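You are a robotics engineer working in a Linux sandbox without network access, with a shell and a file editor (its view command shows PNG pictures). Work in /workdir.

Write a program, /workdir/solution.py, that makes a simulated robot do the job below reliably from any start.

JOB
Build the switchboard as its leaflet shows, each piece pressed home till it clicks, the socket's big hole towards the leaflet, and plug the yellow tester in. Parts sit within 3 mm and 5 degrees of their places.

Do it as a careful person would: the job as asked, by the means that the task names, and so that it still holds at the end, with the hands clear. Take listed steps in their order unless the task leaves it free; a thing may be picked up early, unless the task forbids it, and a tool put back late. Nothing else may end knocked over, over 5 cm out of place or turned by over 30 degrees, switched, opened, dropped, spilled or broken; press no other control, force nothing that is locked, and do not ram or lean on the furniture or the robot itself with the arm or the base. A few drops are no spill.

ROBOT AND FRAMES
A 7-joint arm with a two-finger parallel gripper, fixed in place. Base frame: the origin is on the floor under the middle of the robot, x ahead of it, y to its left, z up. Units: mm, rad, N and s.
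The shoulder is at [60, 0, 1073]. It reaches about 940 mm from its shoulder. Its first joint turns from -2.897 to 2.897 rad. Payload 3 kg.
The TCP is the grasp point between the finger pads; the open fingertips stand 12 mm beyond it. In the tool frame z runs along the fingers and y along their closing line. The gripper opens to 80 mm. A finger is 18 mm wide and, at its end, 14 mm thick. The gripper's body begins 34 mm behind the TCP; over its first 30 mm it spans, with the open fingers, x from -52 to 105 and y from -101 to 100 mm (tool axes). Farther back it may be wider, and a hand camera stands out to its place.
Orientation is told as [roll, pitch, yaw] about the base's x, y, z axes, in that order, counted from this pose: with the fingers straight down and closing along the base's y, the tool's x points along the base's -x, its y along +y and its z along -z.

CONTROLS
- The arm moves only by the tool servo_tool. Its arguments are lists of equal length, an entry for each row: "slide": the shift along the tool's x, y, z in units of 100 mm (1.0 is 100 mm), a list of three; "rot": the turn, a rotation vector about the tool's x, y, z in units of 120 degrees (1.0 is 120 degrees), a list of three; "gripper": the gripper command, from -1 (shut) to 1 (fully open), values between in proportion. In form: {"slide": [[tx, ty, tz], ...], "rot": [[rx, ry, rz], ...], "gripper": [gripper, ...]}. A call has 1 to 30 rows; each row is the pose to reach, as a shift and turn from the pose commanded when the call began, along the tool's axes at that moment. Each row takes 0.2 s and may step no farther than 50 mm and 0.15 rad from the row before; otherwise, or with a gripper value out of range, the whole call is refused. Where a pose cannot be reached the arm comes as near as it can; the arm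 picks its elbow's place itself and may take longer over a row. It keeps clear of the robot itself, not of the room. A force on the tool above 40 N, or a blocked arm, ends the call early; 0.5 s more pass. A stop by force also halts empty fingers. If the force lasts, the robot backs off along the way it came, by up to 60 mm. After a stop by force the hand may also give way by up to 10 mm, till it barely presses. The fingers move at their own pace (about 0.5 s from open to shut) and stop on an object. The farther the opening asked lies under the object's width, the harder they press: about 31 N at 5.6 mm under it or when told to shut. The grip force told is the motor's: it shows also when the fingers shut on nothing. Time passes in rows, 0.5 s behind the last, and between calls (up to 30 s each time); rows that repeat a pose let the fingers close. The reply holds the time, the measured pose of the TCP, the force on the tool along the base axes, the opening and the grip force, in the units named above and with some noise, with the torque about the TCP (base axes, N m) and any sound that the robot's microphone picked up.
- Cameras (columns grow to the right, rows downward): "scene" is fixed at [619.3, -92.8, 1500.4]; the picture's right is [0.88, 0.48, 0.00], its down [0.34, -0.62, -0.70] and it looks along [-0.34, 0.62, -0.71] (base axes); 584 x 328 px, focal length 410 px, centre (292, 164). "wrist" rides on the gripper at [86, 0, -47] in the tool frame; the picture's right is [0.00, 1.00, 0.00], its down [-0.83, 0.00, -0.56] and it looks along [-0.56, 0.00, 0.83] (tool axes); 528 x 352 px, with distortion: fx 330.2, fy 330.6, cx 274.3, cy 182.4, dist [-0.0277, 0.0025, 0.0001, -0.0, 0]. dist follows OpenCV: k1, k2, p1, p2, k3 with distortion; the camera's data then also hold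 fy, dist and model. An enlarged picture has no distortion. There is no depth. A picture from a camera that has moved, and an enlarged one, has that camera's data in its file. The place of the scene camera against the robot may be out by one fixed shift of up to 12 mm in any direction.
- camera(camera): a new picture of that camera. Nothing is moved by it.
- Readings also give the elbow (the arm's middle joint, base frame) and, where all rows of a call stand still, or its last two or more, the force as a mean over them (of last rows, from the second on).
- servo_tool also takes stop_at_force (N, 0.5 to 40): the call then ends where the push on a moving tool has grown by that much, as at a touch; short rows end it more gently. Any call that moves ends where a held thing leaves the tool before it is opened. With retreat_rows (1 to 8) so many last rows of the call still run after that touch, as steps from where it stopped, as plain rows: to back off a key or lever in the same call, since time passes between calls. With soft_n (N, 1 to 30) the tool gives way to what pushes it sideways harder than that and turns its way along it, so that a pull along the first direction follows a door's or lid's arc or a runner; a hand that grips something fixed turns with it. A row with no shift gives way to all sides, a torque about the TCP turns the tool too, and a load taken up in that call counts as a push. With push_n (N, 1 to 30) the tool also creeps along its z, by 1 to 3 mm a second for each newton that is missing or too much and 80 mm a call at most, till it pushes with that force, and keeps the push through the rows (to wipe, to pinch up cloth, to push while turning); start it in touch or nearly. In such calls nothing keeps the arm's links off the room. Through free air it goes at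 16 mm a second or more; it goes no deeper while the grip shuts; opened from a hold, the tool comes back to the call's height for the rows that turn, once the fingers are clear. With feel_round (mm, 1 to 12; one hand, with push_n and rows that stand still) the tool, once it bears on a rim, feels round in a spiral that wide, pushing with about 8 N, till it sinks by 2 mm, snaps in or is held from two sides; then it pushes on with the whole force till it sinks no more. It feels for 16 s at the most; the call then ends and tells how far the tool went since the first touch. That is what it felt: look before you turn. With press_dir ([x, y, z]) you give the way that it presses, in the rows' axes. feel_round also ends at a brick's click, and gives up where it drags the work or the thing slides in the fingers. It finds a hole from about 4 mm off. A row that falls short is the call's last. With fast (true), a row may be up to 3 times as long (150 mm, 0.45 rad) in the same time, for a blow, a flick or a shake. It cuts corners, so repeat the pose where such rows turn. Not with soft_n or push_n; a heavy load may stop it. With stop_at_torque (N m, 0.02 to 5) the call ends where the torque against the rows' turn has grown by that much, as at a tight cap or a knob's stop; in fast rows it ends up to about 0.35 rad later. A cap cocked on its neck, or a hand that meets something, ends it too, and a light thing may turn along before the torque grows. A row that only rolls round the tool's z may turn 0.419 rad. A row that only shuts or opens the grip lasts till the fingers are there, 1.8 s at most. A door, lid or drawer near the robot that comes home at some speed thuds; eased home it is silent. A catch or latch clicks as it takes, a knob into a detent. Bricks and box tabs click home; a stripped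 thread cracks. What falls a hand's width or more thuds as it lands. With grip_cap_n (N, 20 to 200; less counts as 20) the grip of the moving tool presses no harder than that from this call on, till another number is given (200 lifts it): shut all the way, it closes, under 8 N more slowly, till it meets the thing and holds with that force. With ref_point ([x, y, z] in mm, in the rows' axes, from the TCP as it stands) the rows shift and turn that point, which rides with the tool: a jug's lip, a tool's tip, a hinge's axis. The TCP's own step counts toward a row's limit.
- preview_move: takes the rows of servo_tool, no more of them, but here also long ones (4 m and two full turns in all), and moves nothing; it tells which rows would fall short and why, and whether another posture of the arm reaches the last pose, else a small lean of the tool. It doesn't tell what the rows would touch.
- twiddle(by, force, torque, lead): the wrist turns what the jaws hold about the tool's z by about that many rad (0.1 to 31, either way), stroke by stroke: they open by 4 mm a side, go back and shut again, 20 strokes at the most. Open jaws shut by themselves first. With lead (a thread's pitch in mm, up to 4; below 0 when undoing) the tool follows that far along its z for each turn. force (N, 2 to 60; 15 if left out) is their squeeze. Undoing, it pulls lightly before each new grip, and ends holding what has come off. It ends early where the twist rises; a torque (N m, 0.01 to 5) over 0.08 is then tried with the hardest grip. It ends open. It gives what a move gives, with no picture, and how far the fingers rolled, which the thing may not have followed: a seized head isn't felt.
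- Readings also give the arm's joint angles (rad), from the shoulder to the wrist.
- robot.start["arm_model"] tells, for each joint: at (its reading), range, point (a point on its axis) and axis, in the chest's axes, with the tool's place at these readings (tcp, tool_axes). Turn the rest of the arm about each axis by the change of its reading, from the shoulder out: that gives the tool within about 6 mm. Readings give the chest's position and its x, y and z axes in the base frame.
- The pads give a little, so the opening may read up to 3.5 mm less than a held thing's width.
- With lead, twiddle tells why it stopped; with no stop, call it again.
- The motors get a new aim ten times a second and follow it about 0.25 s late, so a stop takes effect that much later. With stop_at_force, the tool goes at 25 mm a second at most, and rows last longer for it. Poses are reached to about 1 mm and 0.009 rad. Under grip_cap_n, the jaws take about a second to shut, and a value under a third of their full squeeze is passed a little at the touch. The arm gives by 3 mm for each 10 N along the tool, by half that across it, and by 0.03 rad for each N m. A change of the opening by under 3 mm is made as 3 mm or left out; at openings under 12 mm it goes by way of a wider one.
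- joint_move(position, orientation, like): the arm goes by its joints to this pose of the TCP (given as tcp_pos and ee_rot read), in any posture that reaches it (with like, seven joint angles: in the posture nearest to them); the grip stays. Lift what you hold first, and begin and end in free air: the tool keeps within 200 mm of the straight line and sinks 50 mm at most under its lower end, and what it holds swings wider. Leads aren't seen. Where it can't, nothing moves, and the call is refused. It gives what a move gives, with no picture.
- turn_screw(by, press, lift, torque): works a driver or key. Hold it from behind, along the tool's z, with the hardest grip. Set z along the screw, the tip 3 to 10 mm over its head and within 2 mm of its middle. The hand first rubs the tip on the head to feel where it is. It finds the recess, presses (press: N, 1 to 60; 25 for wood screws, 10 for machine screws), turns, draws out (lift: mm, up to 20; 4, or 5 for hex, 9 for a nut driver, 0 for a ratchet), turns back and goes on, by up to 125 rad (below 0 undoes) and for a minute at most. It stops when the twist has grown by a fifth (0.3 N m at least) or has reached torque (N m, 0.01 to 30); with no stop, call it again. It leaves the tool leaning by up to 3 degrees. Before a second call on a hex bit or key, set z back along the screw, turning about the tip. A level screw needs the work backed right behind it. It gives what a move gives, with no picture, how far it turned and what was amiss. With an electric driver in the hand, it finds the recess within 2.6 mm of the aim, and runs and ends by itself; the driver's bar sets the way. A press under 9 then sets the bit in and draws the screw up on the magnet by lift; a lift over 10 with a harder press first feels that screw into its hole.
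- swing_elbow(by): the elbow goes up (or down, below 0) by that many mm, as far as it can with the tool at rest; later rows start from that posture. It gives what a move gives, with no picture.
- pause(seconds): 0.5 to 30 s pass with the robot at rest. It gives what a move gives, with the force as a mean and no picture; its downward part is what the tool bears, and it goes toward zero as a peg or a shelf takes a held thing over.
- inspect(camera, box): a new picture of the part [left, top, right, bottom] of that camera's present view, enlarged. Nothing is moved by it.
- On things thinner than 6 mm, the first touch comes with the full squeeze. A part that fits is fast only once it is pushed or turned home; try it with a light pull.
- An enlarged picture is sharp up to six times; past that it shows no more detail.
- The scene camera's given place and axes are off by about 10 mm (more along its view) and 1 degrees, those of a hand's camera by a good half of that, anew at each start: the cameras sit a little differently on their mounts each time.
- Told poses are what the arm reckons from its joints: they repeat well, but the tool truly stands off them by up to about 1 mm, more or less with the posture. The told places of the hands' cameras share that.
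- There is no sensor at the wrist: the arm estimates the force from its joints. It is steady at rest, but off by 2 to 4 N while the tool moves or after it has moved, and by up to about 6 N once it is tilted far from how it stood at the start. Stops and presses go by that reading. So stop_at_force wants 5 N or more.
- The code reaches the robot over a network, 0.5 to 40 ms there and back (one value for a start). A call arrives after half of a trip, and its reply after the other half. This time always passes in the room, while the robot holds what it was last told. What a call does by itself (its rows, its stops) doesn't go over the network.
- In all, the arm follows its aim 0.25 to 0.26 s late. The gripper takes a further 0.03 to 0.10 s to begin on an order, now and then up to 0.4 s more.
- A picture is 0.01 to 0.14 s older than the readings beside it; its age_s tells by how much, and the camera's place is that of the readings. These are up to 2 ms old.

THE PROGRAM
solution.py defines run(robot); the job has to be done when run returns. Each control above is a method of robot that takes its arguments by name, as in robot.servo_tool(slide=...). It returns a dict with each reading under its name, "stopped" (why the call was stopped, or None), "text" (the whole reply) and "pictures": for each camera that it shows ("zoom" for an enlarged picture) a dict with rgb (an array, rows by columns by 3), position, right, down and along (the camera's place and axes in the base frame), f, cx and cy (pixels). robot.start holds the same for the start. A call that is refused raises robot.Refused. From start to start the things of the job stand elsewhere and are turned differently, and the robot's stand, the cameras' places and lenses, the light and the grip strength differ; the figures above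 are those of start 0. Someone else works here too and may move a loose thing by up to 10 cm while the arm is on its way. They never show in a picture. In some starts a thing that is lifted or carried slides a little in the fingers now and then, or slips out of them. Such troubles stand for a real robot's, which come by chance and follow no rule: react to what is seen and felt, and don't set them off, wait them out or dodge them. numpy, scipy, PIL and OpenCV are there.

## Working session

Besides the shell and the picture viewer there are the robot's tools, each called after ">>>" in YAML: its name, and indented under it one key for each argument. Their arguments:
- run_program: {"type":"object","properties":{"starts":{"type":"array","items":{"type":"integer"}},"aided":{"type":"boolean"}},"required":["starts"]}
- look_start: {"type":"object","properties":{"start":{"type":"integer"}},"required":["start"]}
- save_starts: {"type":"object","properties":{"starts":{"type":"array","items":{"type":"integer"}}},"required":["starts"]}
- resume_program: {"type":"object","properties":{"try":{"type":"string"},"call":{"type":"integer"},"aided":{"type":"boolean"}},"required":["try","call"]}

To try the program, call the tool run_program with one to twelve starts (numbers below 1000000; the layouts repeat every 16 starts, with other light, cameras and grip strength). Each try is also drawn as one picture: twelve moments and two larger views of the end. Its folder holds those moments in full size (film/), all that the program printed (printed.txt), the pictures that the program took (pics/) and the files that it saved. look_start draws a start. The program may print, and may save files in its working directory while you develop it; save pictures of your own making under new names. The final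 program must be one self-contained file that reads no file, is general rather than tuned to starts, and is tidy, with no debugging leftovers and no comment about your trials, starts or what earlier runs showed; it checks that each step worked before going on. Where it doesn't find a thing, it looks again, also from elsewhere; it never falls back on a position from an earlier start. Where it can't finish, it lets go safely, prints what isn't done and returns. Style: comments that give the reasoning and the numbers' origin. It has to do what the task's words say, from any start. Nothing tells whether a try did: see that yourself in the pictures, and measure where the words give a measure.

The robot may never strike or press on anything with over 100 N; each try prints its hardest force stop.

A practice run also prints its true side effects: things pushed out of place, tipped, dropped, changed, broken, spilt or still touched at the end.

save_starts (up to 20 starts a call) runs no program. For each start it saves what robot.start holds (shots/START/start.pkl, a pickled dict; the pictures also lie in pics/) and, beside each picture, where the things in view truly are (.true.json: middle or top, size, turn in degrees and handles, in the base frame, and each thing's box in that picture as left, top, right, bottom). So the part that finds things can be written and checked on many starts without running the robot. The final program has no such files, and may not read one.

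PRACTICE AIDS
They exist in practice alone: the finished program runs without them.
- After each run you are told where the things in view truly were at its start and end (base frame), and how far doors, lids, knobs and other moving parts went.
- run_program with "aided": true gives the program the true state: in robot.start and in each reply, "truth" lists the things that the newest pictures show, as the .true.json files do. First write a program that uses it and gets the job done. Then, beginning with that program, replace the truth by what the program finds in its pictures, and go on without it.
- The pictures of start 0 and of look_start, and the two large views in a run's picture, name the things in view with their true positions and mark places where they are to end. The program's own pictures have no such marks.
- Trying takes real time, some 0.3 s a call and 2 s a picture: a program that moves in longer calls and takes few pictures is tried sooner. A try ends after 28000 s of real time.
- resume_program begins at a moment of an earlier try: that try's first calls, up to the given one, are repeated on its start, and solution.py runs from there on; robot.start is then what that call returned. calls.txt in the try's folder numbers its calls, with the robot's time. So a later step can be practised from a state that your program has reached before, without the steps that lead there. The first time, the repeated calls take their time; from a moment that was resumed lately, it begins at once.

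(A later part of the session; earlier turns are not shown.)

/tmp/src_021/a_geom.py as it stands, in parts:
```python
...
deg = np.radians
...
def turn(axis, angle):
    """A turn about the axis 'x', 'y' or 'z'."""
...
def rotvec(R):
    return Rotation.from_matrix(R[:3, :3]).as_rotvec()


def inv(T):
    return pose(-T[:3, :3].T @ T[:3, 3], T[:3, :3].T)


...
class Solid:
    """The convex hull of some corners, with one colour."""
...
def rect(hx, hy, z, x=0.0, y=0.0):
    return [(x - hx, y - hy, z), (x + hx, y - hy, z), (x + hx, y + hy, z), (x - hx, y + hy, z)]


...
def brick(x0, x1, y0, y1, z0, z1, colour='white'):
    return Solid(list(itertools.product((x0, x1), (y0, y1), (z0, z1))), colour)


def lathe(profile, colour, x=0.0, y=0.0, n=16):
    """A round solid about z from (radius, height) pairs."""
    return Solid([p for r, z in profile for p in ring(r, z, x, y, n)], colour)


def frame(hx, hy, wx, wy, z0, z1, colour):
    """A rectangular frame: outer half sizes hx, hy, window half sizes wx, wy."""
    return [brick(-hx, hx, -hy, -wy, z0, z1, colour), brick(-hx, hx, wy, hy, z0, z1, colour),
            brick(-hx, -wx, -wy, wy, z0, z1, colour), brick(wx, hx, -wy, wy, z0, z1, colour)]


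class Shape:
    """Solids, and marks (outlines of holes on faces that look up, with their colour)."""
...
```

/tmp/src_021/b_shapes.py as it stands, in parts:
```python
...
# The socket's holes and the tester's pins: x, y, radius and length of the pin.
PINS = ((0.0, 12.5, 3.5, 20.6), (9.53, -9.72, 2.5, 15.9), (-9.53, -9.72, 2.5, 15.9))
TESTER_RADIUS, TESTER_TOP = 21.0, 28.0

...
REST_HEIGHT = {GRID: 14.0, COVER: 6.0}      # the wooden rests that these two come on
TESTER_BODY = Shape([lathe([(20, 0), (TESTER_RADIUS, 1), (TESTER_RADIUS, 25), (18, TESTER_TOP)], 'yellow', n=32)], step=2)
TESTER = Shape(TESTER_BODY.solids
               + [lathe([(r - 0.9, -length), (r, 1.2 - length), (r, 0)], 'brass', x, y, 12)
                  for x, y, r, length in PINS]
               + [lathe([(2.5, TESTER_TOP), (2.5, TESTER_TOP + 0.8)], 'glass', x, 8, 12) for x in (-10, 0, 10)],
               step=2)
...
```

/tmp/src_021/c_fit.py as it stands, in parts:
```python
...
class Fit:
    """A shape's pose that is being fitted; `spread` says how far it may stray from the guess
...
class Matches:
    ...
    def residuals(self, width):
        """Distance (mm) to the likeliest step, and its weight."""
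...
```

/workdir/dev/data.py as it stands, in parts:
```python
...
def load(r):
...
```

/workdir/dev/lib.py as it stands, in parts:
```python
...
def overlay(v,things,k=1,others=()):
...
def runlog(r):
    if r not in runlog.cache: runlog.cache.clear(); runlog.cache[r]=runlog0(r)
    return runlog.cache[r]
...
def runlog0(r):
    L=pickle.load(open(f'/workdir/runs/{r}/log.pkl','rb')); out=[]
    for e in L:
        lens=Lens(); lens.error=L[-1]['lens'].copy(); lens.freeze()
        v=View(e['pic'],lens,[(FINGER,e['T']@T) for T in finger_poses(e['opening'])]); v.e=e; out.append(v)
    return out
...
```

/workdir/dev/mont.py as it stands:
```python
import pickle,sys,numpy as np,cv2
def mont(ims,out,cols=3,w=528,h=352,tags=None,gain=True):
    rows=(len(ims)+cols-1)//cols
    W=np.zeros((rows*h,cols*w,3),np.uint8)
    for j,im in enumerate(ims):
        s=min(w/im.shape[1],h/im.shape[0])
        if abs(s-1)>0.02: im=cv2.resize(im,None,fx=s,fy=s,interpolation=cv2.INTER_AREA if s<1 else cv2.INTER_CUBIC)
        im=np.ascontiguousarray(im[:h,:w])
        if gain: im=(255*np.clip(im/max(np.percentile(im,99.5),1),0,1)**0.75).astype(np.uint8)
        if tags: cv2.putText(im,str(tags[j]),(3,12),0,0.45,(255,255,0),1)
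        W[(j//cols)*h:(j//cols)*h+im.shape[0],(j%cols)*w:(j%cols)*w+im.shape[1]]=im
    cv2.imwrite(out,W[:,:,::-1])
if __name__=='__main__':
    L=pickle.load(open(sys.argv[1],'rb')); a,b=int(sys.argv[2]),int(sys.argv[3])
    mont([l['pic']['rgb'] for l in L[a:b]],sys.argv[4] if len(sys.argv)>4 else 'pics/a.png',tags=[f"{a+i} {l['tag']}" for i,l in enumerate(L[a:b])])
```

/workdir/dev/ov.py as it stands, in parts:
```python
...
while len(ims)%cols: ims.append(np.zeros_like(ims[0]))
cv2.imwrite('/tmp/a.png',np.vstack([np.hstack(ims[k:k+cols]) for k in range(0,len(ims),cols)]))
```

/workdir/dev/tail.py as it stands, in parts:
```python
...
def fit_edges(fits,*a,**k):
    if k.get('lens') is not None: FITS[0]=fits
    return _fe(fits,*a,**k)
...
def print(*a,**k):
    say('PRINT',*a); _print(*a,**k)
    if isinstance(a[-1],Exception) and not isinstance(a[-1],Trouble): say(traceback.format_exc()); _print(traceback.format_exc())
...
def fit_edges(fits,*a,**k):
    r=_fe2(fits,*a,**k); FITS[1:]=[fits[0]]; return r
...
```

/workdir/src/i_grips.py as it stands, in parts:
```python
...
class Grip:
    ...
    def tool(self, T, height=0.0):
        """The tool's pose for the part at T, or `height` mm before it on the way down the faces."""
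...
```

```bash
mkdir -p /tmp/w && cd /workdir && cat > dev/t_roll.py <<'EOF'
from lib import *
import re
def case(run):
    V=runlog(run); out=[]
    txt=open(f'/workdir/runs/{run}/verbose.txt').read().split('\n')
    on=False; mount=False
    for l in txt:
        if 'PICK' in l: on='tester' in l; mount=False
        if 'MOUNT' in l: mount=True
        if on and mount and 'inhand' in l: out.append(int(l.split()[1][1:]))
    return V,out
for run in sys.argv[1:]:
    V,ks=case(run)
    for k in ks:
        v=V[k]; tool=v.e['T']; hold=v.e['prior']
        row=[]
        for r in range(-15,16,3):
            g=tool@hold@turn('z',deg(r))
            f=Fit(TESTER,g,(0.7,0.15,0.7,0.02,0.015,0.02),tool[:3,:3]); fit_edges([f],[v],(1.5,1,0.6))
            d=inv(tool@hold)@f.T
            row.append('%5.1f:%.2f'%(np.degrees(rotvec(d))[2],f.support))
        fin=inv(tool@hold)@v.e['things'][0][1]
        print(run,k,'used %.1f'%np.degrees(rotvec(fin))[2],' '.join(row))
EOF
cd dev && python t_roll.py 023_start57 023_start56 023_start58 023_start59 023_start60 022_start32 022_start33 022_start43 022_start47 021_start42 021_start41 021_start38
```

```text
023_start57 68 used 3.5 -15.2:0.51 -12.1:0.51  -8.7:0.54  -6.2:0.58  -3.1:0.50   0.1:0.49   3.0:0.56   5.6:0.60   8.8:0.55  12.4:0.60  15.2:0.70
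023_start57 69 used 1.9 -14.7:0.47 -11.6:0.55  -9.6:0.54  -6.0:0.44  -2.9:0.52  -0.0:0.61   3.2:0.62   6.0:0.59   9.0:0.57  11.5:0.55  15.2:0.49
023_start57 70 used 0.2 -14.5:0.48 -12.4:0.52  -9.1:0.43  -5.7:0.43  -3.0:0.48   0.1:0.54   2.6:0.50   5.7:0.40   9.1:0.35  12.1:0.31  14.7:0.34
023_start56 101 used 1.6 -14.9:0.49 -12.2:0.51  -9.1:0.48  -6.0:0.50  -2.8:0.51   0.4:0.59   2.5:0.62   6.0:0.53   9.0:0.59  12.0:0.58  14.8:0.57
023_start58 82 used -0.6 -15.1:0.39 -12.0:0.38  -8.5:0.43  -6.0:0.46  -3.0:0.46   0.3:0.51   2.6:0.46   5.7:0.44   9.1:0.42  12.0:0.48  15.2:0.46
023_start59 55 used 0.6 -15.0:0.53 -11.7:0.60  -9.1:0.58  -5.9:0.58  -3.0:0.57   0.3:0.66   3.0:0.65   6.0:0.63   9.0:0.66  12.1:0.71  14.6:0.62
023_start60 52 used 1.3 -14.9:0.71 -12.3:0.71  -9.0:0.71  -6.0:0.71  -2.9:0.72   0.2:0.73   3.0:0.72   6.1:0.70   8.7:0.70  12.1:0.68  15.0:0.69
022_start32 72 used -1.5 -14.9:0.60 -12.0:0.61  -9.4:0.61  -5.8:0.57  -2.8:0.66  -0.1:0.64   3.1:0.63   5.9:0.59   9.2:0.59  12.3:0.70  14.7:0.77
022_start33 149 used 0.0 -15.3:0.56 -11.8:0.57  -9.1:0.62  -5.6:0.65  -3.0:0.67   0.2:0.71   3.0:0.70   5.9:0.74   8.6:0.75  12.0:0.70  14.9:0.72
022_start43 55 used 0.6 -15.1:0.61 -11.6:0.65  -9.2:0.62  -6.2:0.68  -2.9:0.67   0.2:0.77   2.8:0.75   6.5:0.75   8.9:0.77  12.5:0.81  14.4:0.81
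022_start47 90 used 1.0 -15.0:0.43 -12.2:0.48  -8.8:0.50  -5.6:0.60  -2.6:0.64   0.6:0.70   2.2:0.66   5.6:0.58   8.9:0.53  11.9:0.49  15.1:0.50
021_start42 68 used -0.9 -15.2:0.51 -12.0:0.53  -8.9:0.51  -6.0:0.53  -2.8:0.54   0.1:0.59   3.1:0.54   5.6:0.49   9.0:0.47  11.8:0.49  15.0:0.43
021_start41 52 used -3.0 -15.1:0.62 -12.0:0.64  -9.2:0.63  -5.5:0.66  -2.8:0.75  -0.1:0.74   3.2:0.78   6.1:0.79   9.0:0.78  11.7:0.76  14.9:0.73
021_start38 64 used -0.8 -14.6:0.49 -12.5:0.49  -8.9:0.39  -5.9:0.45  -2.6:0.56  -0.3:0.65   2.7:0.56   6.1:0.42   9.2:0.46  12.3:0.52  14.9:0.52
```

```bash
cd /workdir && dev/e <<'EOF'
from lib import *
V=runlog('023_start57')
v=V[68]; tool=v.e['T']; hold=v.e['prior']
ims=[]
def cr(v,T):
    im=overlay(v,[(TESTER,T)] if T is not None else [],4)
    return im[4*185:4*300,4*170:4*350][::1]
ims.append(cr(v,None))
for r in (0,5,10,15,-6):
    g=tool@hold@turn('z',deg(r))
    f=Fit(TESTER,g,(0.7,0.15,0.7,0.02,0.015,0.02),tool[:3,:3]); fit_edges([f],[v],(1.5,1,0.6))
    ims.append(cv2.putText(np.ascontiguousarray(cr(v,f.T)),str(r),(10,30),0,1,(255,255,0),2))
im=np.vstack([np.hstack(ims[k:k+2]) for k in (0,2,4)])
cv2.imwrite('/tmp/a.png',im[...,::-1])
for k in (68,69,70):
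    T=V[k].e['things'][0][1]; print(k,np.degrees(rotvec(inv(hold)@inv(V[k].e['T'])@T)), (inv(hold)@inv(V[k].e['T'])@T)[:3,3])
EOF
```

```text
68 [ 0.248 -0.098  3.5  ] [-2.932  0.025 -0.053]
69 [ 0.418 -0.195  5.431] [-4.845  0.059 -0.231]
70 [ 0.394 -0.526  5.585] [-4.713  0.065 -0.096]
```

View /tmp/a.png

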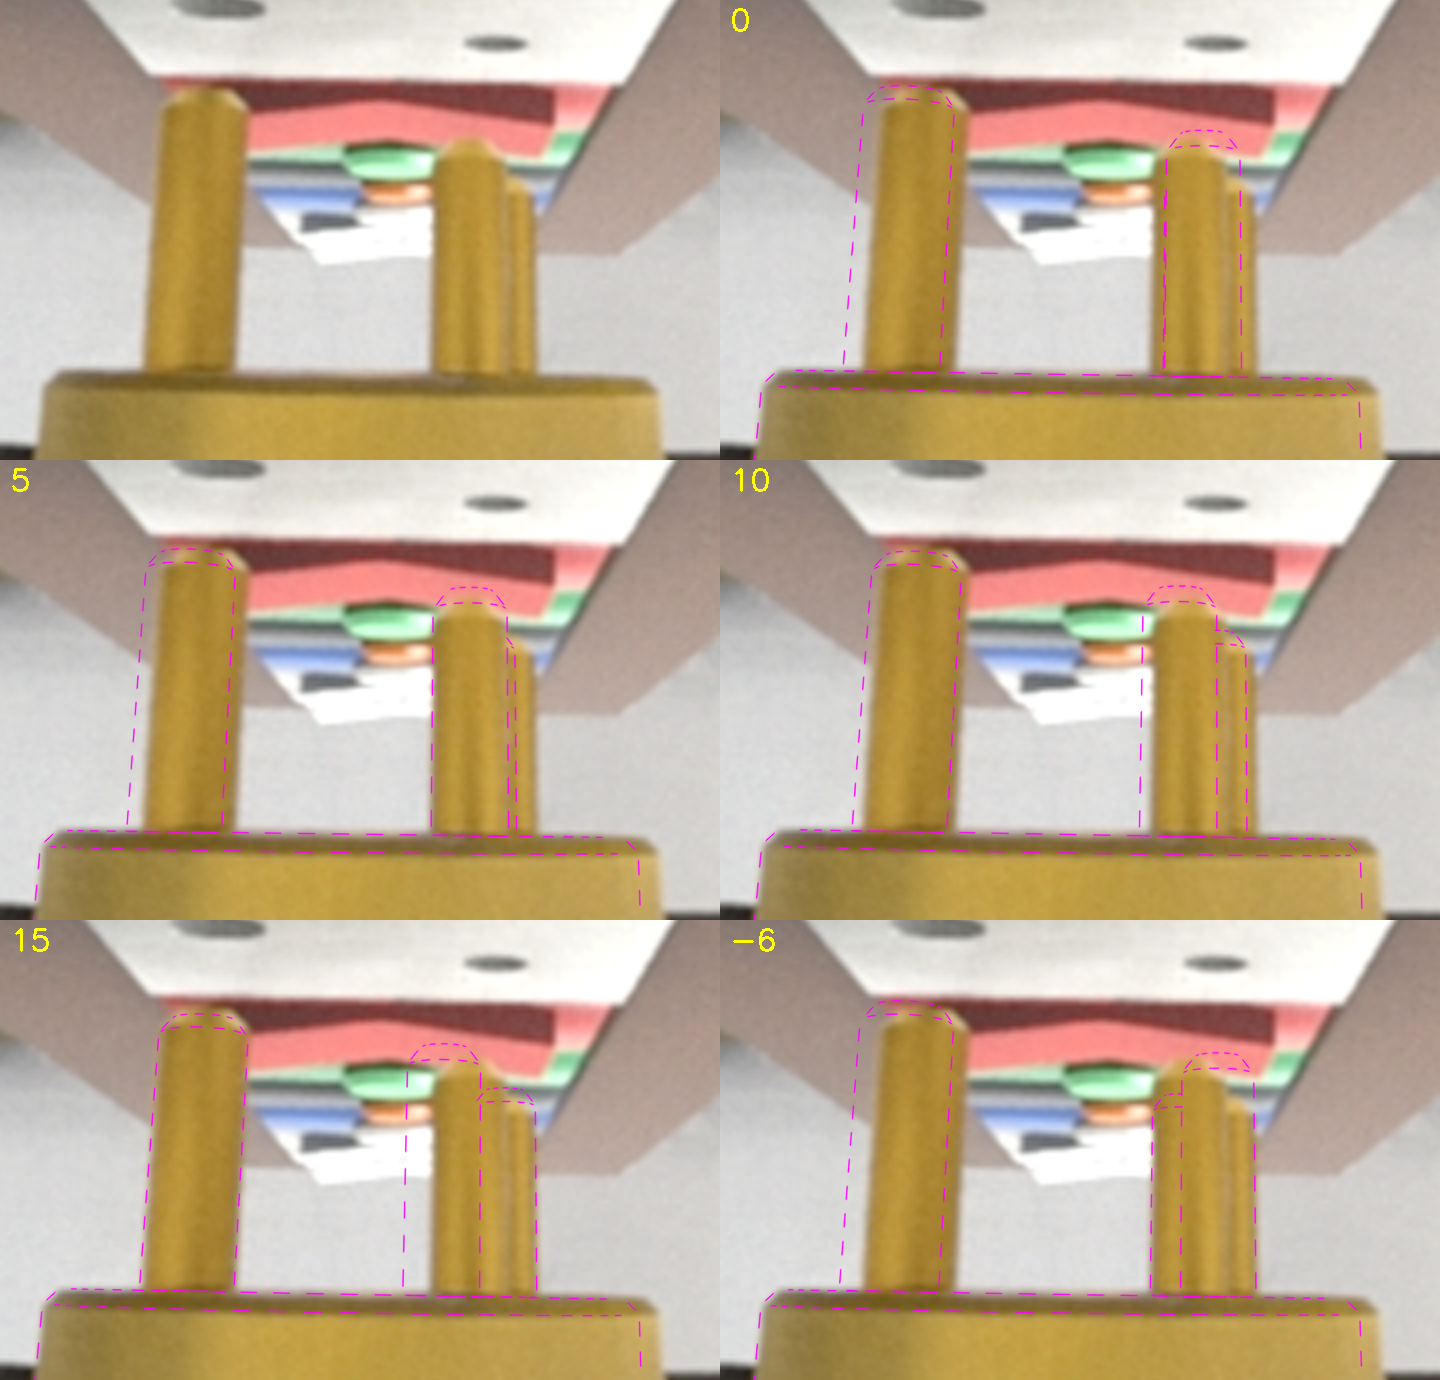

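```bash
cd /workdir && cat > dev/t_tcal.py <<'EOF'
from lib import *
sets=[]
for run in sorted(os.path.basename(d) for d in glob.glob('/workdir/runs/02[1-3]_*')):
    try: V=runlog0(run)
    except Exception as e: continue
    for k,v in enumerate(V):
        if v.e.get('tag')=='examine' and v.e['things'][0][0]=='TESTER':
            vs=V[k-2:k+1]
            if k+1<len(V) and V[k+1].e.get('tag')=='confirm' and V[k+1].e['things'][0][0]=='TESTER': vs=vs+[V[k+1]]
            if sum(s[0]==run for s in sets)<3: sets.append((run,k,vs,v.e['things'][0][1]))
    del V
print(len(sets))
def make(R=21,H=28,ye=12.5,ys=-9.72,xs=9.53,le=20.6,ls=15.9,re=3.5,rs=2.5,c0=1,c1=3):
    body=[lathe([(R-c0,0),(R,c0),(R,H-c1),(R-c1,H)],'yellow',n=32)]
    P=((0,ye,re,le),(xs,ys,rs,ls),(-xs,ys,rs,ls))
    return Shape(body+[lathe([(r-0.9,-l),(r,1.2-l),(r,0)],'brass',x,y,12) for x,y,r,l in P],step=2)
def score(**k):
    s=make(**k); tot=[]
    for run,i,vs,T in sets:
        f=Fit(s,T,(3,3,3,.1,.1,.1)); ms=fit_edges([f],vs,(1.5,0.8))
        tot.append(sum(m.residuals(0.3)[1]@m.lengths for _,m in ms)/f.shown)
    return np.mean(tot)
base=dict(R=21,H=28,ye=12.5,ys=-9.72,xs=9.53,le=20.6,ls=15.9,re=3.5,rs=2.5,c0=1,c1=3)
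for it in range(2):
  for name,d in (('R',.25),('H',.4),('ye',.3),('ys',.3),('xs',.25),('le',.5),('ls',.5),('re',.15),('rs',.15),('c0',.4),('c1',.5)):
    vals=[base[name]+d*j for j in (-2,-1,0,1,2)]; sc=[score(**{**base,name:x}) for x in vals]
    base[name]=vals[int(np.argmax(sc))]; print(name,np.round(vals,2),np.round(sc,4),flush=True)
print(base)
EOF
cd dev && time python t_tcal.py
```

```text
44
R [20.5  20.75 21.   21.25 21.5 ] [0.291 0.311 0.339 0.399 0.476]
H [27.2 27.6 28.  28.4 28.8] [0.418 0.444 0.476 0.458 0.415]
ye [11.9 12.2 12.5 12.8 13.1] [0.476 0.478 0.476 0.474 0.471]
ys [-10.32 -10.02  -9.72  -9.42  -9.12] [0.474 0.477 0.478 0.478 0.477]
xs [ 9.03  9.28  9.53  9.78 10.03] [0.474 0.477 0.478 0.476 0.472]
le [19.6 20.1 20.6 21.1 21.6] [0.475 0.478 0.478 0.473 0.473]
ls [14.9 15.4 15.9 16.4 16.9] [0.485 0.48  0.478 0.476 0.475]
re [3.2  3.35 3.5  3.65 3.8 ] [0.486 0.487 0.485 0.482 0.48 ]
rs [2.2  2.35 2.5  2.65 2.8 ] [0.491 0.49  0.487 0.481 0.477]
c0 [0.2 0.6 1.  1.4 1.8] [0.45  0.472 0.491 0.458 0.432]
c1 [2.  2.5 3.  3.5 4. ] [0.383 0.419 0.491 0.418 0.379]
R [21.   21.25 21.5  21.75 22.  ] [0.352 0.412 0.491 0.446 0.379]
H [27.2 27.6 28.  28.4 28.8] [0.427 0.453 0.491 0.469 0.428]
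ye [11.6 11.9 12.2 12.5 12.8] [0.484 0.487 0.491 0.49  0.487]
ys [-10.32 -10.02  -9.72  -9.42  -9.12] [0.487 0.489 0.491 0.49  0.489]
xs [ 9.03  9.28  9.53  9.78 10.03] [0.488 0.492 0.491 0.487 0.484]
le [19.6 20.1 20.6 21.1 21.6] [0.488 0.491 0.492 0.487 0.486]
ls [13.9 14.4 14.9 15.4 15.9] [0.489 0.49  0.492 0.486 0.483]
re [3.05 3.2  3.35 3.5  3.65] [0.488 0.49  0.492 0.49  0.487]
rs [1.9  2.05 2.2  2.35 2.5 ] [0.49  0.491 0.492 0.489 0.486]
c0 [0.2 0.6 1.  1.4 1.8] [0.45  0.472 0.492 0.459 0.434]
c1 [2.  2.5 3.  3.5 4. ] [0.383 0.42  0.492 0.419 0.38 ]
{'R': 21.5, 'H': 28.0, 'ye': 12.2, 'ys': -9.72, 'xs': 9.28, 'le': 20.6, 'ls': 14.9, 're': 3.35, 'rs': 2.2, 'c0': 1.0, 'c1': 3.0}
real	2m13.095s
user	2m10.225s
sys	0m1.244s
```

```bash
cd /workdir && python - <<'EOF'
import re
p='src/b_shapes.py'; s=open(p).read()
s=s.replace("PINS = ((0.0, 12.5, 3.5, 20.6), (9.53, -9.72, 2.5, 15.9), (-9.53, -9.72, 2.5, 15.9))\nTESTER_RADIUS, TESTER_TOP = 21.0, 28.0","PINS = ((0.0, 12.4, 3.5, 20.6), (9.5, -9.8, 2.5, 14.9), (-9.5, -9.8, 2.5, 14.9))\nTESTER_RADIUS, TESTER_TOP = 21.5, 28.0")
s=s.replace("lathe([(20, 0), (TESTER_RADIUS, 1), (TESTER_RADIUS, 25), (18, TESTER_TOP)]","lathe([(20.5, 0), (TESTER_RADIUS, 1), (TESTER_RADIUS, 25), (18.5, TESTER_TOP)]")
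open(p,'w').write(s)
EOF
cat > dev/t_mcal.py <<'EOF'
from lib import *
kind=sys.argv[1]
names={'mod':('SWITCH','BELL','LAMP','POWER','BREAKER'),'sock':('SOCKET',),'cover':('COVER',),'grid':('GRID',)}[kind]
sets=[]
for run in sorted(os.path.basename(d) for d in glob.glob('/workdir/runs/02[1-3]_*')):
    try: V=runlog0(run)
    except Exception as e: continue
    for k,v in enumerate(V):
        if v.e.get('tag')=='examine' and v.e['things'][0][0] in names:
            vs=V[k-2:k+1]
            if sum(s[0]==run for s in sets)<4: sets.append((run,v.e['things'][0][0],vs,v.e['things'][0][1]))
    del V
print(len(sets))
def mod(n,hw=11.1,hl=22.5,f0=22.7,f1=31.,bx=9.75,by=20.8,c=2.):
    body = Solid(rect(bx - c, by - c, 0) + rect(bx, by, 2.2) + rect(bx, by, f0), 'dark')
    return Shape([body,brick(-hw,hw,-hl,hl,f0,f1,'white'),*globals()[n].solids[2:]],step=2)
def cover(n,a=123,b=46,c=92.8,d=23.5,h=12): return Shape(frame(a,b,c,d,6,h,'brown')+frame(a,b,120,43,0,6,'brown'))
def grid(n,a=119,b=42,c=90,d=21.2,h=6,w=1.2,p=22.8): return Shape(frame(a,b,c,d,0,h,'dark')+[brick(x-w,x+w,-d,d,0,h,'dark') for x in p*np.arange(-3,3)])
make,base={'mod':(mod,dict(hw=11.1,hl=22.5,f0=22.7,f1=31.,bx=9.75,by=20.8,c=2.)),'sock':(mod,dict(hw=22.5,hl=22.5,f0=22.7,f1=31.,bx=21.15,by=20.8,c=2.)),'cover':(cover,dict(a=123,b=46,c=92.8,d=23.5,h=12)),'grid':(grid,dict(a=119,b=42,c=90,d=21.2,h=6,w=1.2))}[kind]
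def score(**k):
    S={n:make(n,**k) for n in names}; tot=[]
    for run,n,vs,T in sets:
        f=Fit(S[n],T,(3,3,3,.1,.1,.1)); ms=fit_edges([f],vs,(1.5,0.8))
        tot.append(sum(m.residuals(0.3)[1]@m.lengths for _,m in ms)/max(f.shown,1))
    return np.mean(tot)
for name in base:
    vals=[base[name]+0.25*j for j in (-2,-1,0,1,2)]; sc=[score(**{**base,name:x}) for x in vals]
    print(name,np.round(vals,2),np.round(sc,4),flush=True)
EOF
cd dev && (for k in mod cover; do echo $k; python t_mcal.py $k; done > /tmp/w/a.txt 2>&1 &) ; for k in sock grid; do echo $k; python t_mcal.py $k; done; sleep 45; cat /tmp/w/a.txt
```

```text
sock
4
hw [22.   22.25 22.5  22.75 23.  ] [0.283 0.285 0.305 0.296 0.282]
hl [22.   22.25 22.5  22.75 23.  ] [0.287 0.303 0.305 0.307 0.3  ]
f0 [22.2  22.45 22.7  22.95 23.2 ] [0.344 0.328 0.305 0.291 0.282]
f1 [30.5  30.75 31.   31.25 31.5 ] [0.284 0.294 0.305 0.317 0.329]
bx [20.65 20.9  21.15 21.4  21.65] [0.281 0.299 0.305 0.287 0.272]
by [20.3  20.55 20.8  21.05 21.3 ] [0.303 0.303 0.305 0.301 0.288]
c [1.5  1.75 2.   2.25 2.5 ] [0.29  0.299 0.305 0.307 0.31 ]
grid
1
a [118.5  118.75 119.   119.25 119.5 ] [0.391 0.391 0.388 0.382 0.383]
b [41.5  41.75 42.   42.25 42.5 ] [0.368 0.376 0.388 0.384 0.357]
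c [89.5  89.75 90.   90.25 90.5 ] [0.386 0.392 0.388 0.381 0.372]
d [20.7  20.95 21.2  21.45 21.7 ] [0.379 0.399 0.388 0.359 0.327]
h [5.5  5.75 6.   6.25 6.5 ] [0.376 0.384 0.388 0.39  0.386]
w [0.7  0.95 1.2  1.45 1.7 ] [0.338 0.367 0.388 0.385 0.367]
mod
28
hw [10.6  10.85 11.1  11.35 11.6 ] [0.383 0.385 0.389 0.384 0.373]
hl [22.   22.25 22.5  22.75 23.  ] [0.369 0.383 0.389 0.379 0.368]
f0 [22.2  22.45 22.7  22.95 23.2 ] [0.405 0.402 0.389 0.368 0.351]
f1 [30.5  30.75 31.   31.25 31.5 ] [0.377 0.385 0.389 0.389 0.376]
bx [ 9.25  9.5   9.75 10.   10.25] [0.382 0.388 0.389 0.385 0.385]
by [20.3  20.55 20.8  21.05 21.3 ] [0.37  0.386 0.389 0.37  0.358]
c [1.5  1.75 2.   2.25 2.5 ] [0.387 0.381 0.389 0.392 0.394]
cover
2
a [122.5  122.75 123.   123.25 123.5 ] [0.397 0.39  0.387 0.389 0.383]
b [45.5  45.75 46.   46.25 46.5 ] [0.354 0.376 0.387 0.376 0.375]
c [92.3  92.55 92.8  93.05 93.3 ] [0.403 0.396 0.387 0.38  0.379]
d [23.   23.25 23.5  23.75 24.  ] [0.373 0.403 0.387 0.361 0.338]
h [11.5  11.75 12.   12.25 12.5 ] [0.384 0.386 0.387 0.384 0.379]
```

```bash
cd /workdir && grep -n "FLANGE" src/*.py | cut -c1-170; dev/e <<'EOF'
from lib import *
for run in sorted(os.path.basename(d) for d in glob.glob('/workdir/runs/02[1-3]_*')):
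    L=pickle.load(open(f'/workdir/runs/{run}/log.pkl','rb')); row=[]
    for k,e in enumerate(L):
        if 'things' in e and e['things'][0][0]=='TESTER':
            T=e['things'][0][1]
            if abs(T[2,2])<0.5: row.append('%s%d:%.0f'%(e['tag'][0],k,np.degrees(np.arctan2(T[2,0],T[2,1]))))
    print(run,' '.join(row))
EOF
```

```text
src/b_shapes.py:9:FLANGE = (22.7, 31.0)           # a module's face plate: lower and upper side above its foot
src/b_shapes.py:37:    body = Solid(rect(x - 2, y - 2, 0) + rect(x, y, 2.2) + rect(x, y, FLANGE[0]), 'dark')
src/b_shapes.py:38:    plate = brick(-half_width, half_width, -22.5, 22.5, *FLANGE, colour)
src/f_scene.py:27:    foot = GRID_TOP - FLANGE[0]
src/f_scene.py:31:               Part('tester', TESTER, shift(3 * PITCH, 0, foot + FLANGE[1]))])
src/i_grips.py:68:        faces = [(Y, [(x, 0, z) for x in (-half, half) for z in FLANGE], 45, 0)]
src/i_grips.py:69:        faces += [(X, [(0, y + shove, z) for y in (-22.5, 22.5) for z in FLANGE], 2 * half, 0.2 + abs(shove) / 20)
src/k_handle.py:212:        straddle, height = self.PRESS_ON.get(part.shape, (37.0, FLANGE[1]))
021_start32 h13:-90 e25:-81 e45:-82 e54:-81 e72:-87 e106:-82 e115:-79 e124:-85 e136:-82 e145:-78
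021_start35 
021_start38 h35:180 e62:-172 c63:-172
021_start41 e11:0 c46:-0 h47:60 e50:90 c51:90
021_start42 h57:123 e66:112 c67:111
021_start43 
022_start32 h13:-93 e49:-95 c61:-95 h62:-0 e65:-1 c66:-0 h67:61 e70:81 c71:81
022_start33 e11:-52 e33:-52 e47:-43 e61:-44 e75:-46 e89:-44 e101:-42 c121:-45 h122:-42 e137:-60 c138:-61 h139:29 e142:20 c143:19 h144:59 e147:80 c148:80
022_start43 h13:18 e48:23 c49:23 h50:61 e53:78 c54:78
022_start44 
022_start45 
022_start47 e11:-0 e49:-0 e74:-7 c84:-7 h85:60 e88:68 c89:67
023_start56 e11:23 e50:23 e67:23 e92:22 c95:23 h96:60 e99:84 c100:84
023_start57 e11:0 e46:-0 c62:-0 h63:60 e66:90 c67:90 e79:100 e88:100 e97:101 e106:99 c107:98 h108:59 e111:86 c112:85 h113:59 e116:69 c117:69 h118:62 e121:90 c122:90 h123:60 e126:86 c127:87 h128:61 e131:66 c132:66 h133:62 e136:54 c137:54 h138:61 e141:44 c142:44 h143:60 e146:78 c147:77 h148:59 e151:103 c152:103 h153:59 e156:88 c157:87 h158:59 e161:76 c162:75 h163:60 e166:98 c167:98 h168:59 e171:91 c172:90 h173:59 e176:82 c177:81 h178:60 e181:91 c182:89 h183:59 e186:86 c187:85 h188:59 e191:77 c192:78 h193:60 e196:92 c197:93 h198:61 e201:89 c202:89 h203:61 e206:86 c207:85 h208:59 e211:87 c212:86 h213:59 e216:74 c217:74 h218:59 e221:112
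023_start58 h41:123 e50:110 c51:110 e60:79 c61:79 e70:92 c71:92 e80:84 c81:85
023_start59 h13:20 e48:28 c49:28 h50:60 e53:84 c54:84
023_start60 
023_start61 
```

```bash
cd /workdir && for d in runs/02[1-3]_*; do echo -n "$(basename $d): "; awk '/PRESS/{n=$4; if(n=="first"||n=="second")n="sw"; c=""} /HEARD/{c="*"} n&&/press \[\]/{for(i=1;i<=NF;i++) if($i=="z") printf "%s%s=%s ",substr(n,1,3),c,$(i+1); n=""}' $d/verbose.txt; echo; done; grep -h "press \[" runs/023_start5[689]/verbose.txt runs/023_start6*/verbose.txt | grep -c soft
```

```text
021_start32: 
021_start35: cov*=25.0 tes=55.1 
021_start38: cov*=24.9 tes*=54.9 
021_start41: cov*=25.0 tes=55.1 
021_start42: cov*=24.8 tes=55.2 
021_start43: cov*=25.3 tes=55.1 
022_start32: cov*=25.0 tes=55.4 
022_start33: cov*=25.2 tes=55.1 
022_start43: cov*=25.1 tes=55.0 
022_start44: cov*=25.1 tes=55.0 
022_start45: cov*=25.3 tes*=55.2 
022_start47: cov*=24.7 tes=54.6 
023_start56: gri*=18.2 cir*=26.6 pil*=26.5 pow*=26.5 soc*=27.3 cov*=25.2 tes=55.0 
023_start57: sw*=26.4 sw*=26.2 bel*=26.6 cir*=26.4 pil*=26.6 pow*=26.3 soc*=27.2 cov*=25.0 cov=25.2 cov=25.1 
023_start58: sw*=26.6 bel*=26.3 pow*=26.5 soc*=26.9 cov*=25.0 tes=55.0 
023_start59: sw*=26.8 cir*=26.7 pil*=26.7 cov*=25.3 tes=55.2 
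023_start60: sw*=26.7 sw*=26.6 bel*=26.8 cir*=26.9 pil*=26.9 soc*=27.3 cov*=25.1 tes=55.6 
023_start61: sw*=26.4 sw*=26.7 bel*=26.6 cir*=26.5 pil*=26.5 soc*=27.1 cov*=25.2 tes=54.9 
45
```

```bash
cd /workdir && for s in 58 60; do grep -v "state\|confirm\|examine\| w [0-9]\|LAY\|STOPPED stopped in row 8" runs/023_start$s/verbose.txt | cut -c1-130 | sed -n 1,75p; echo; done
```

```text
33 p8  feel short [-0.5 -0.5  5.8] STOP
48 p11 MAP missing []
48 p11 PICK bell button [-31. 126.  10.] tilt 86 z w34 l30 d13 o48
63 p13  inhand [-0.2 -0.  -0.1] [0.1 0.1 0. ] sup 0.73
69 p13 PICK grid [-226.  -36.   16.] tilt 0 x w48 l0 d5 o52
82 p14 MOUNT
90 p15  inhand [ 0.4 -0.  -0.4] [ 0.1 -0.3  0.1] sup 0.82 [ 1.   0.1 -0.4] 0.63
95 p15  HEARD  snap
96 p15  press ['soft_n'] [ 0.2  0.3 -2.9] z 12.1 clicks 1
98 p15 PICK first light switch [ -27. -228.   11.] tilt 83 y w45 l-20 d19 o59
114 p17  inhand [ 0.1 -0.   0.1] [-0.5  0.7 -0.1] sup 0.77
118 p17  feel short [0.4 0.  1.4] STOP
120 p17 PICK first light switch [ -41. -244.   17.] tilt 0 y w45 l0 d13 o59
132 p18 MOUNT
140 p19  inhand [-0.1  0.   3.6] [ 0.9 -0.4  0.2] sup 0.66 [0.2 0.5 0.1] 0.82
144 p19  feel short [ 0.5  0.2 15.2] STOP
146 p19  press ['feel_round'] [ 0.  -0.2 -7.6] z 23.7 clicks 1
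147 p19  HEARD  snap
147 p19  STOPPED stopped in row 5: the force on the tool passed its limit at 40 N (the readings are from after the stop); the comm
148 p19  press ['soft_n'] [-0.1  0.  -5.2] z 18.5 clicks 2
150 p19 PICK second light switch [-128. -215.   10.] tilt 83 y w45 l-14 d19 o59
169 p21  inhand [-0.3 -0.   0. ] [-0.3  0.1 -0.3] sup 0.60
173 p21  feel short [0.7 0.3 1.7] STOP
175 p21 PICK second light switch [-132. -244.   17.] tilt 0 y w45 l0 d10 o59
187 p22 MOUNT
195 p23  inhand [ 0.1  0.  -0. ] [0.2 0.2 0.4] sup 0.70 [0.3 0.7 0.2] 0.77
199 p23  feel short [-0.2  0.3 21.1] STOP
201 p23  press ['feel_round'] [  0.4  -0.3 -13.2] z 22.6 clicks 2
202 p23  STOPPED stopped in row 4: the force on the tool passed its limit at 40 N (the readings are from after the stop); the comm
203 p23  press ['soft_n'] [ 0.2  0.  -4.6] z 18.0 clicks 2
205 p23 PRESS second light switch
212 p23  HEARD  snap
213 p23  press [] [ 0.4  0.3 -2.4] z 26.6 clicks 3
214 p23 PICK bell button [-105. -125.   11.] tilt 86 y w45 l-20 d19 o59
233 p25  inhand [0.2 0.  0.2] [ 0.2 -0.3  0.2] sup 0.76
239 p25 PICK bell button [-134. -181.   17.] tilt 0 y w45 l0 d10 o59
250 p26 MOUNT
260 p27  inhand [-0.3  0.  -0. ] [ 0.2 -0.1  0. ] sup 0.73 [0.4 0.2 0.2] 0.84
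264 p27  feel short [ 0.3  0.1 21.2] STOP
266 p27  press ['feel_round'] [  0.    0.2 -13.9] z 22.1 clicks 3
267 p27  STOPPED stopped in row 4: the force on the tool passed its limit at 40 N (the readings are from after the stop); the comm
268 p27  press ['soft_n'] [-0.1  0.2 -3.9] z 18.2 clicks 3
270 p27 PRESS bell button
277 p27  HEARD  snap
278 p27  press [] [ 1.   0.3 -2.9] z 26.3 clicks 4
279 p27 PICK circuit breaker [  80. -246.   11.] tilt 85 y w45 l-14 d19 o59
294 p29  inhand [-0.5  0.  -0.2] [0.3 0.  0.2] sup 0.71
298 p29  feel short [-0.  -0.3  0.7] STOP
300 p29 PICK circuit breaker [  73. -242.   17.] tilt 0 y w45 l0 d10 o59
311 p30 MOUNT
319 p31  inhand [-0.   0.   0.3] [-0.1 -0.3  0.4] sup 0.73 [0.3 0.4 0.4] 0.74
323 p31  feel short [ 0.2  0.2 20.6] STOP
325 p31  press ['feel_round'] [ -0.1   0.3 -13.5] z 23.8 clicks 4
326 p31  HEARD  snap
327 p31  press ['soft_n'] [ 0.3 -0.1 -6. ] z 17.8 clicks 5
329 p31 PICK pilot lamp [ 40. -89.  11.] tilt 84 y w45 l-26 d13 o52
345 p33  inhand [0.5 0.  0.1] [ 0.1  0.6 -0.1] sup 0.76
349 p33  feel short [0.2 0.1 3.6] STOP
351 p33 PICK pilot lamp [  45. -211.   17.] tilt 0 y w45 l0 d10 o59
362 p34 MOUNT
371 p35  inhand [-0.3  0.   0.3] [-0.2 -0.  -0.1] sup 0.78 [0.2 0.3 0.3] 0.77
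375 p35  feel short [0.5 0.1 8.1] STOP
376 p35  HEARD  snap
376 p35  STOPPED stopped in row 4: the force on the tool passed its limit at 40 N (the readings are from after the stop); the comm
377 p35  press ['soft_n'] [ 0.1 -0.1 -6. ] z 18.0 clicks 6
379 p35 PICK power switch [ -36. -158.   10.] tilt 86 y w45 l40 d13 o59
396 p37  inhand [-0.5 -0.  -0.3] [ 0.  -0.1  0.1] sup 0.70
400 p37  feel short [0.3 0.3 3.1] STOP
402 p37 PICK power switch [ -16. -218.   17.] tilt 0 y w45 l0 d10 o59
416 p38 MOUNT
424 p39  inhand [ 0.3  0.  -0. ] [0.3 0.4 0. ] sup 0.69 [0.4 1.1 0.2] 0.78
428 p39  feel short [ 0.4 -0.7 15.4] STOP
430 p39  press ['feel_round'] [ 0.   0.2 -7.6] z 23.2 clicks 6
432 p39  press ['soft_n'] [-0.1  0.1 -5.1] z 18.1 clicks 6
434 p39 PRESS power switch

32 p8  feel short [0.4 0.2 5.9] STOP
65 p14 MAP missing []
65 p14 PICK grid [-208. -112.   17.] tilt 2 x w48 l0 d5 o52
76 p15 MOUNT
84 p16  inhand [0.2 0.  0.2] [-0.1 -0.  -0.1] sup 0.83 [ 0.2 -0.7  0.1] 0.73
88 p16  feel short [-0.3  0.9  2.8] STOP
89 p16  HEARD  snap
90 p16  press ['soft_n'] [-0.5  0.1 -1.3] z 13.5 clicks 1
92 p16 PICK first light switch [  96. -122.   12.] tilt 84 y w45 l-14 d6.5 o59
112 p18  inhand [-0.   0.   0.4] [ 0.6 -0.6  0.3] sup 0.79
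116 p18  feel short [0.2 0.2 3.9] STOP
118 p18 PICK first light switch [ 103. -128.   18.] tilt 0 y w45 l0 d13 o59
132 p19 MOUNT
141 p20  inhand [0.2 0.  0.1] [ 0.1 -0.7  0.1] sup 0.74 [ 0.6 -0.4  0. ] 0.81
145 p20  feel short [0.3 0.4 8.3] STOP
147 p20  press ['soft_n'] [ 0.6 -0.4 -2.5] z 18.1 clicks 1
149 p20 PRESS first light switch
155 p20  feel short [0.7 0.  6.1] STOP
156 p20  HEARD  snap
157 p20  press [] [ 0.8  0.1 -4.8] z 26.7 clicks 2
158 p20 PICK second light switch [ -82. -195.   12.] tilt 85 y w45 l-14 d16 o59
176 p22  inhand [-1.4  0.   1.3] [ 0.3 -0.1  0.3] sup 0.63
182 p22 PICK second light switch [ -77. -218.   17.] tilt 0 y w45 l0 d10 o59
194 p23 MOUNT
202 p24  inhand [ 0.   0.  -0.3] [0.1 0.2 0.7] sup 0.66 [ 0.5 -0.6 -0.2] 0.82
206 p24  feel short [ 0.3 -0.1 13.6] STOP
208 p24  press ['feel_round'] [ 0.   0.6 -6.3] z 22.2 clicks 2
209 p24  STOPPED stopped in row 4: the force on the tool passed its limit at 40 N (the readings are from after the stop); the comm
210 p24  press ['soft_n'] [ 0.4 -0.4 -4. ] z 18.2 clicks 2
212 p24 PRESS second light switch
218 p24  feel short [-0.3 -0.3  3.9] STOP
219 p24  HEARD  snap
220 p24  press [] [ 0.5  0.2 -2.5] z 26.6 clicks 3
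221 p24 PICK bell button [ -88. -122.   12.] tilt 86 y w45 l-7 d10 o59
234 p26  inhand [-0.3  0.  -0.1] [-0.2  0.4 -0.3] sup 0.60
238 p26  feel short [0.1 0.4 1.6] STOP
240 p26 PICK bell button [ -75. -215.   11.] tilt 86 y w45 l-14 d19 o59
260 p28  inhand [0.2 0.  0.2] [-0.2 -0.1  0.5] sup 0.69
264 p28  feel short [0.  0.2 1.4] STOP
266 p28 PICK bell button [ -78. -218.   17.] tilt 0 y w45 l0 d10 o59
278 p29 MOUNT
288 p30  inhand [-0.   0.  -0.3] [ 0.5 -0.7  0.2] sup 0.75 [ 0.4 -0.9 -0.2] 0.79
292 p30  feel short [ 0.2  0.8 12.6] STOP
294 p30  press ['feel_round'] [ 0.7  0.1 -5.1] z 22.8 clicks 3
296 p30  press ['soft_n'] [ 0.1 -0.1 -4.5] z 18.3 clicks 3
298 p30 PRESS bell button
304 p30  feel short [0.  0.2 4.3] STOP
305 p30  HEARD  snap
306 p30  press [] [ 0.9 -0.3 -2.6] z 26.8 clicks 4
307 p30 PICK circuit breaker [  -5. -155.   13.] tilt 86 y w45 l-14 d19 o59
324 p32  inhand [0.2 0.  0.2] [-0.1 -0.1  0.1] sup 0.73
328 p32  feel short [0.5 0.8 5.8] STOP
330 p32 PICK circuit breaker [ -19. -155.   17.] tilt 0 y w45 l0 d10 o59
341 p33 MOUNT
348 p34  inhand [-0.3  0.  -0.5] [ 0.2 -0.3 -0.1] sup 0.75 [ 0.7 -0.8 -0.3] 0.81
352 p34  feel short [ 0.1  0.1 13.5] STOP
354 p34  press ['feel_round'] [-0.3 -0.2 -8.4] z 20.2 clicks 4
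356 p34  press ['soft_n'] [ 0.5  0.  -1.8] z 18.4 clicks 4
358 p34 PRESS circuit breaker
364 p34  feel short [ 0.2 -0.1  4. ] STOP
365 p34  HEARD  snap
366 p34  press [] [ 0.4  0.2 -2.2] z 26.9 clicks 5
367 p34 PICK pilot lamp [ 156. -201.   10.] tilt 86 y w45 l-14 d16 o59
383 p36  inhand [-0.   0.  -0.1] [-0.   0.   0.1] sup 0.81
387 p36  feel short [0.1 0.2 2.5] STOP
389 p36 PICK pilot lamp [ 131. -184.   18.] tilt 0 y w45 l0 d10 o59
400 p37 MOUNT
408 p38  inhand [-0.1  0.  -0.2] [-0.3 -0.5 -0.1] sup 0.80 [ 0.7 -0.5  0. ] 0.81
412 p38  feel short [0.3 0.2 7.9] STOP
414 p38  press ['soft_n'] [ 0.2 -0.3 -4.8] z 18.3 clicks 5
416 p38 PRESS pilot lamp
422 p38  feel short [-0.1 -0.   4.2] STOP
423 p38  HEARD  snap
424 p38  press [] [ 0.2  0.2 -2.6] z 26.9 clicks 6
425 p38 PICK power switch [-141.  125.   12.] tilt 85 z w34 l-26 d6.5 o48
```

```bash
cd /workdir && cp -r src /tmp/w/src_023 && cat src/f_scene.py | sed -n 1,125p
```

```text
# ======================================================================
# What is where
# ======================================================================
class Part:
    """One loose thing: its shape, where it belongs on the board, and where it was last seen."""

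    def __init__(self, name, shape, seat=None):
        self.name, self.shape, self.seat = name, shape, seat
        self.T = None
        self.examined = False       # whether that pose comes from close-ups of several sides
        self.lost_at = None         # where it slipped out of the fingers, till it is taken up again
        self.presses = 0            # how often the fingertips have pressed on it in its seat
        self.shoves = 0             # how often it has been pushed or drawn over the table
        self.mounted = False

    @property
    def middle(self):
        return apply(self.T, self.shape.middle)


def kit():
    """The parts in the leaflet's order; the slots run from the LIGHTS end, the socket takes two."""
    modules = [('first light switch', SWITCH), ('second light switch', SWITCH), ('bell button', BELL),
               ('circuit breaker', BREAKER), ('pilot lamp', LAMP), ('power switch', POWER)]
    foot = GRID_TOP - FLANGE[0]
    return ([Part('grid', GRID, np.eye(4))]
            + [Part(name, shape, shift((k - 3.5) * PITCH, 0, foot)) for k, (name, shape) in enumerate(modules)]
            + [Part('socket', SOCKET, shift(3 * PITCH, 0, foot)), Part('cover', COVER, np.eye(4)),
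               Part('tester', TESTER, shift(3 * PITCH, 0, foot + FLANGE[1]))])


class Scene:
    """The board, the parts, the walls and a map of all else that stands on the table."""
    LEAFLET_SLOPE = 265 / 193           # its height over its depth
    UNKNOWN = 60.0                      # the height allowed for what is no part of the kit

    def __init__(self, board):
        self.board = board
        self.parts = kit()
        self.block = Part('pin block', PIN_BLOCK)
        self.white = None
        self.rest = None                # the middle of the higher of the two rests
        self.setbacks = []              # tool poses at which a step failed
        # Till the table has been mapped, keep over the box and the way to it.
        self.wall, self.edge = -260.0, -300.0
        self.leaflet, self.skew = 140.0, 0.0        # its foot is the line y = leaflet + skew * x
        self.clutter = np.full((len(Terrain.YS), len(Terrain.XS)), 75, np.float32)

    @property
    def table(self):
        return raised(self.board, -BOX_HEIGHT)

    def things(self, without=()):
        """The (shape, pose) pairs of the box and of the parts whose places are known."""
        return [(BOX, self.board)] + [(part.shape, part.T) for part in self.parts + [self.block]
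                                      if part.T is not None and part not in without]

    def seats(self, part):
        """The poses that are right for the part; keyed ones have only one."""
        return [self.board @ part.seat @ spin for spin in spun(LEVEL, 360 if part.shape in (GRID, SOCKET, TESTER) else 180)]

    def built(self):
        """The box and all that is mounted on it, as one shape."""
        mounted = [(part.shape, inv(self.board) @ part.T) for part in self.parts if part.mounted]
        return Shape(BOX.solids + [solid.moved(T) for shape, T in mounted for solid in shape.solids],
                     [(apply(T, outline), colour) for shape, T in mounted for outline, colour in shape.marks])

    def past_leaflet(self):
        return Terrain.YS[:, None] - self.leaflet - self.skew * Terrain.XS

    def terrain(self, without=(), extra=()):
        past = self.past_leaflet()
        heights = np.where(past > -2, past * self.LEAFLET_SLOPE + 8, self.clutter)
        heights[(Terrain.XS < self.wall) | (past > 195)] = 2000
        return Terrain(self.table, heights.astype(np.float32), self.things(without) + list(extra))

    def evidence(self, views, without=()):
        return [Evidence(view, self.things(without)) for view in views]

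    def mask_floor(self, view):
        """What shows past the table's front edge is no evidence of anything on the table."""
        pixels = np.dstack(np.meshgrid(*map(np.arange, view.size)))
        view.covered |= apply(inv(self.table), view.on_level(pixels, self.table[2, 3]))[..., 1] < self.edge
        return view

    def _flat(self, view, image):
        flat, valid = level_map(view, np.float32(image), self.table, Terrain.XS, Terrain.YS)
        return flat, valid & (level_map(view, np.uint8(view.covered), self.table, Terrain.XS, Terrain.YS)[0] == 0)

    def find_walls(self, views):
        """The wall, the leaflet and the table's front edge are where no view shows table any more."""
        table = np.max([np.prod(self._flat(view, view.odds[LABEL['table']]), axis=0) for view in views], axis=0) > 0.6
        columns = table[(Terrain.YS > -300) & (Terrain.YS < 150)].mean(0) > 0.15
        rows = table[:, np.abs(Terrain.XS) < 120].mean(1) > 0.15
        self.wall = Terrain.XS[columns].min()
        self.edge = Terrain.YS[ndimage.binary_opening(rows, iterations=10)].min() - 10
        x, y = np.meshgrid(Terrain.XS, Terrain.YS)
        lane = (np.abs(x) < 150) & (y > 110) & (y < 250)
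        x, y, table = x[lane], y[lane], table[lane]
        lines = itertools.product(np.arange(130, 230, 1.0), np.arange(-0.12, 0.12, 0.01))
        self.leaflet, self.skew = max(lines, key=lambda line: (table == (y < line[0] + line[1] * x)).sum())

    def locate(self, part, views, near=None, anyhow=False, within=90.0):
        """Look for the part in the views, all over the table or only near a point. Lying anyhow,
        it may be on top of the board, and a module may show nothing but its dark body."""
        shape, evidence = part.shape, self.evidence(views, [part])
        xs, ys = np.arange(self.wall + 10, 460, 3.0), np.arange(self.edge + 10, self.leaflet - 8, 3.0)
        if near is not None:
            xs, ys = (axis[np.abs(axis - np.clip(middle, axis[0], axis[-1])) < within]
                      for axis, middle in zip((xs, ys), apply(inv(self.table), near)))
        colours = dict.fromkeys(KEY_COLOURS[shape] + ['dark'] * (anyhow and shape in MODULES))
        spots = [] if part.T is None else [part.middle]
        for height in (16, BOX_HEIGHT + 18) if anyhow else (16,):
            for spot in seeds(shape, colours, evidence, raised(self.table, height), xs, ys):
                on_board = (np.abs(apply(inv(self.table), spot)[:2]) < BOX.high[:2] + shape.radius / 2).all()
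                if (height < BOX_HEIGHT or on_board) and all(np.linalg.norm(spot - other) > 15 for other in spots):
                    spots.append(spot)
        if not spots:
            return None
        floor = self.table[2, 3]
        best = (find_tester(evidence, spots, floor) if shape is TESTER
                else find_part(shape, evidence, spots, floor, anyhow, part.T))
        return best if best and best.sound and self.possible(apply(best.T, shape.middle)) else None
```

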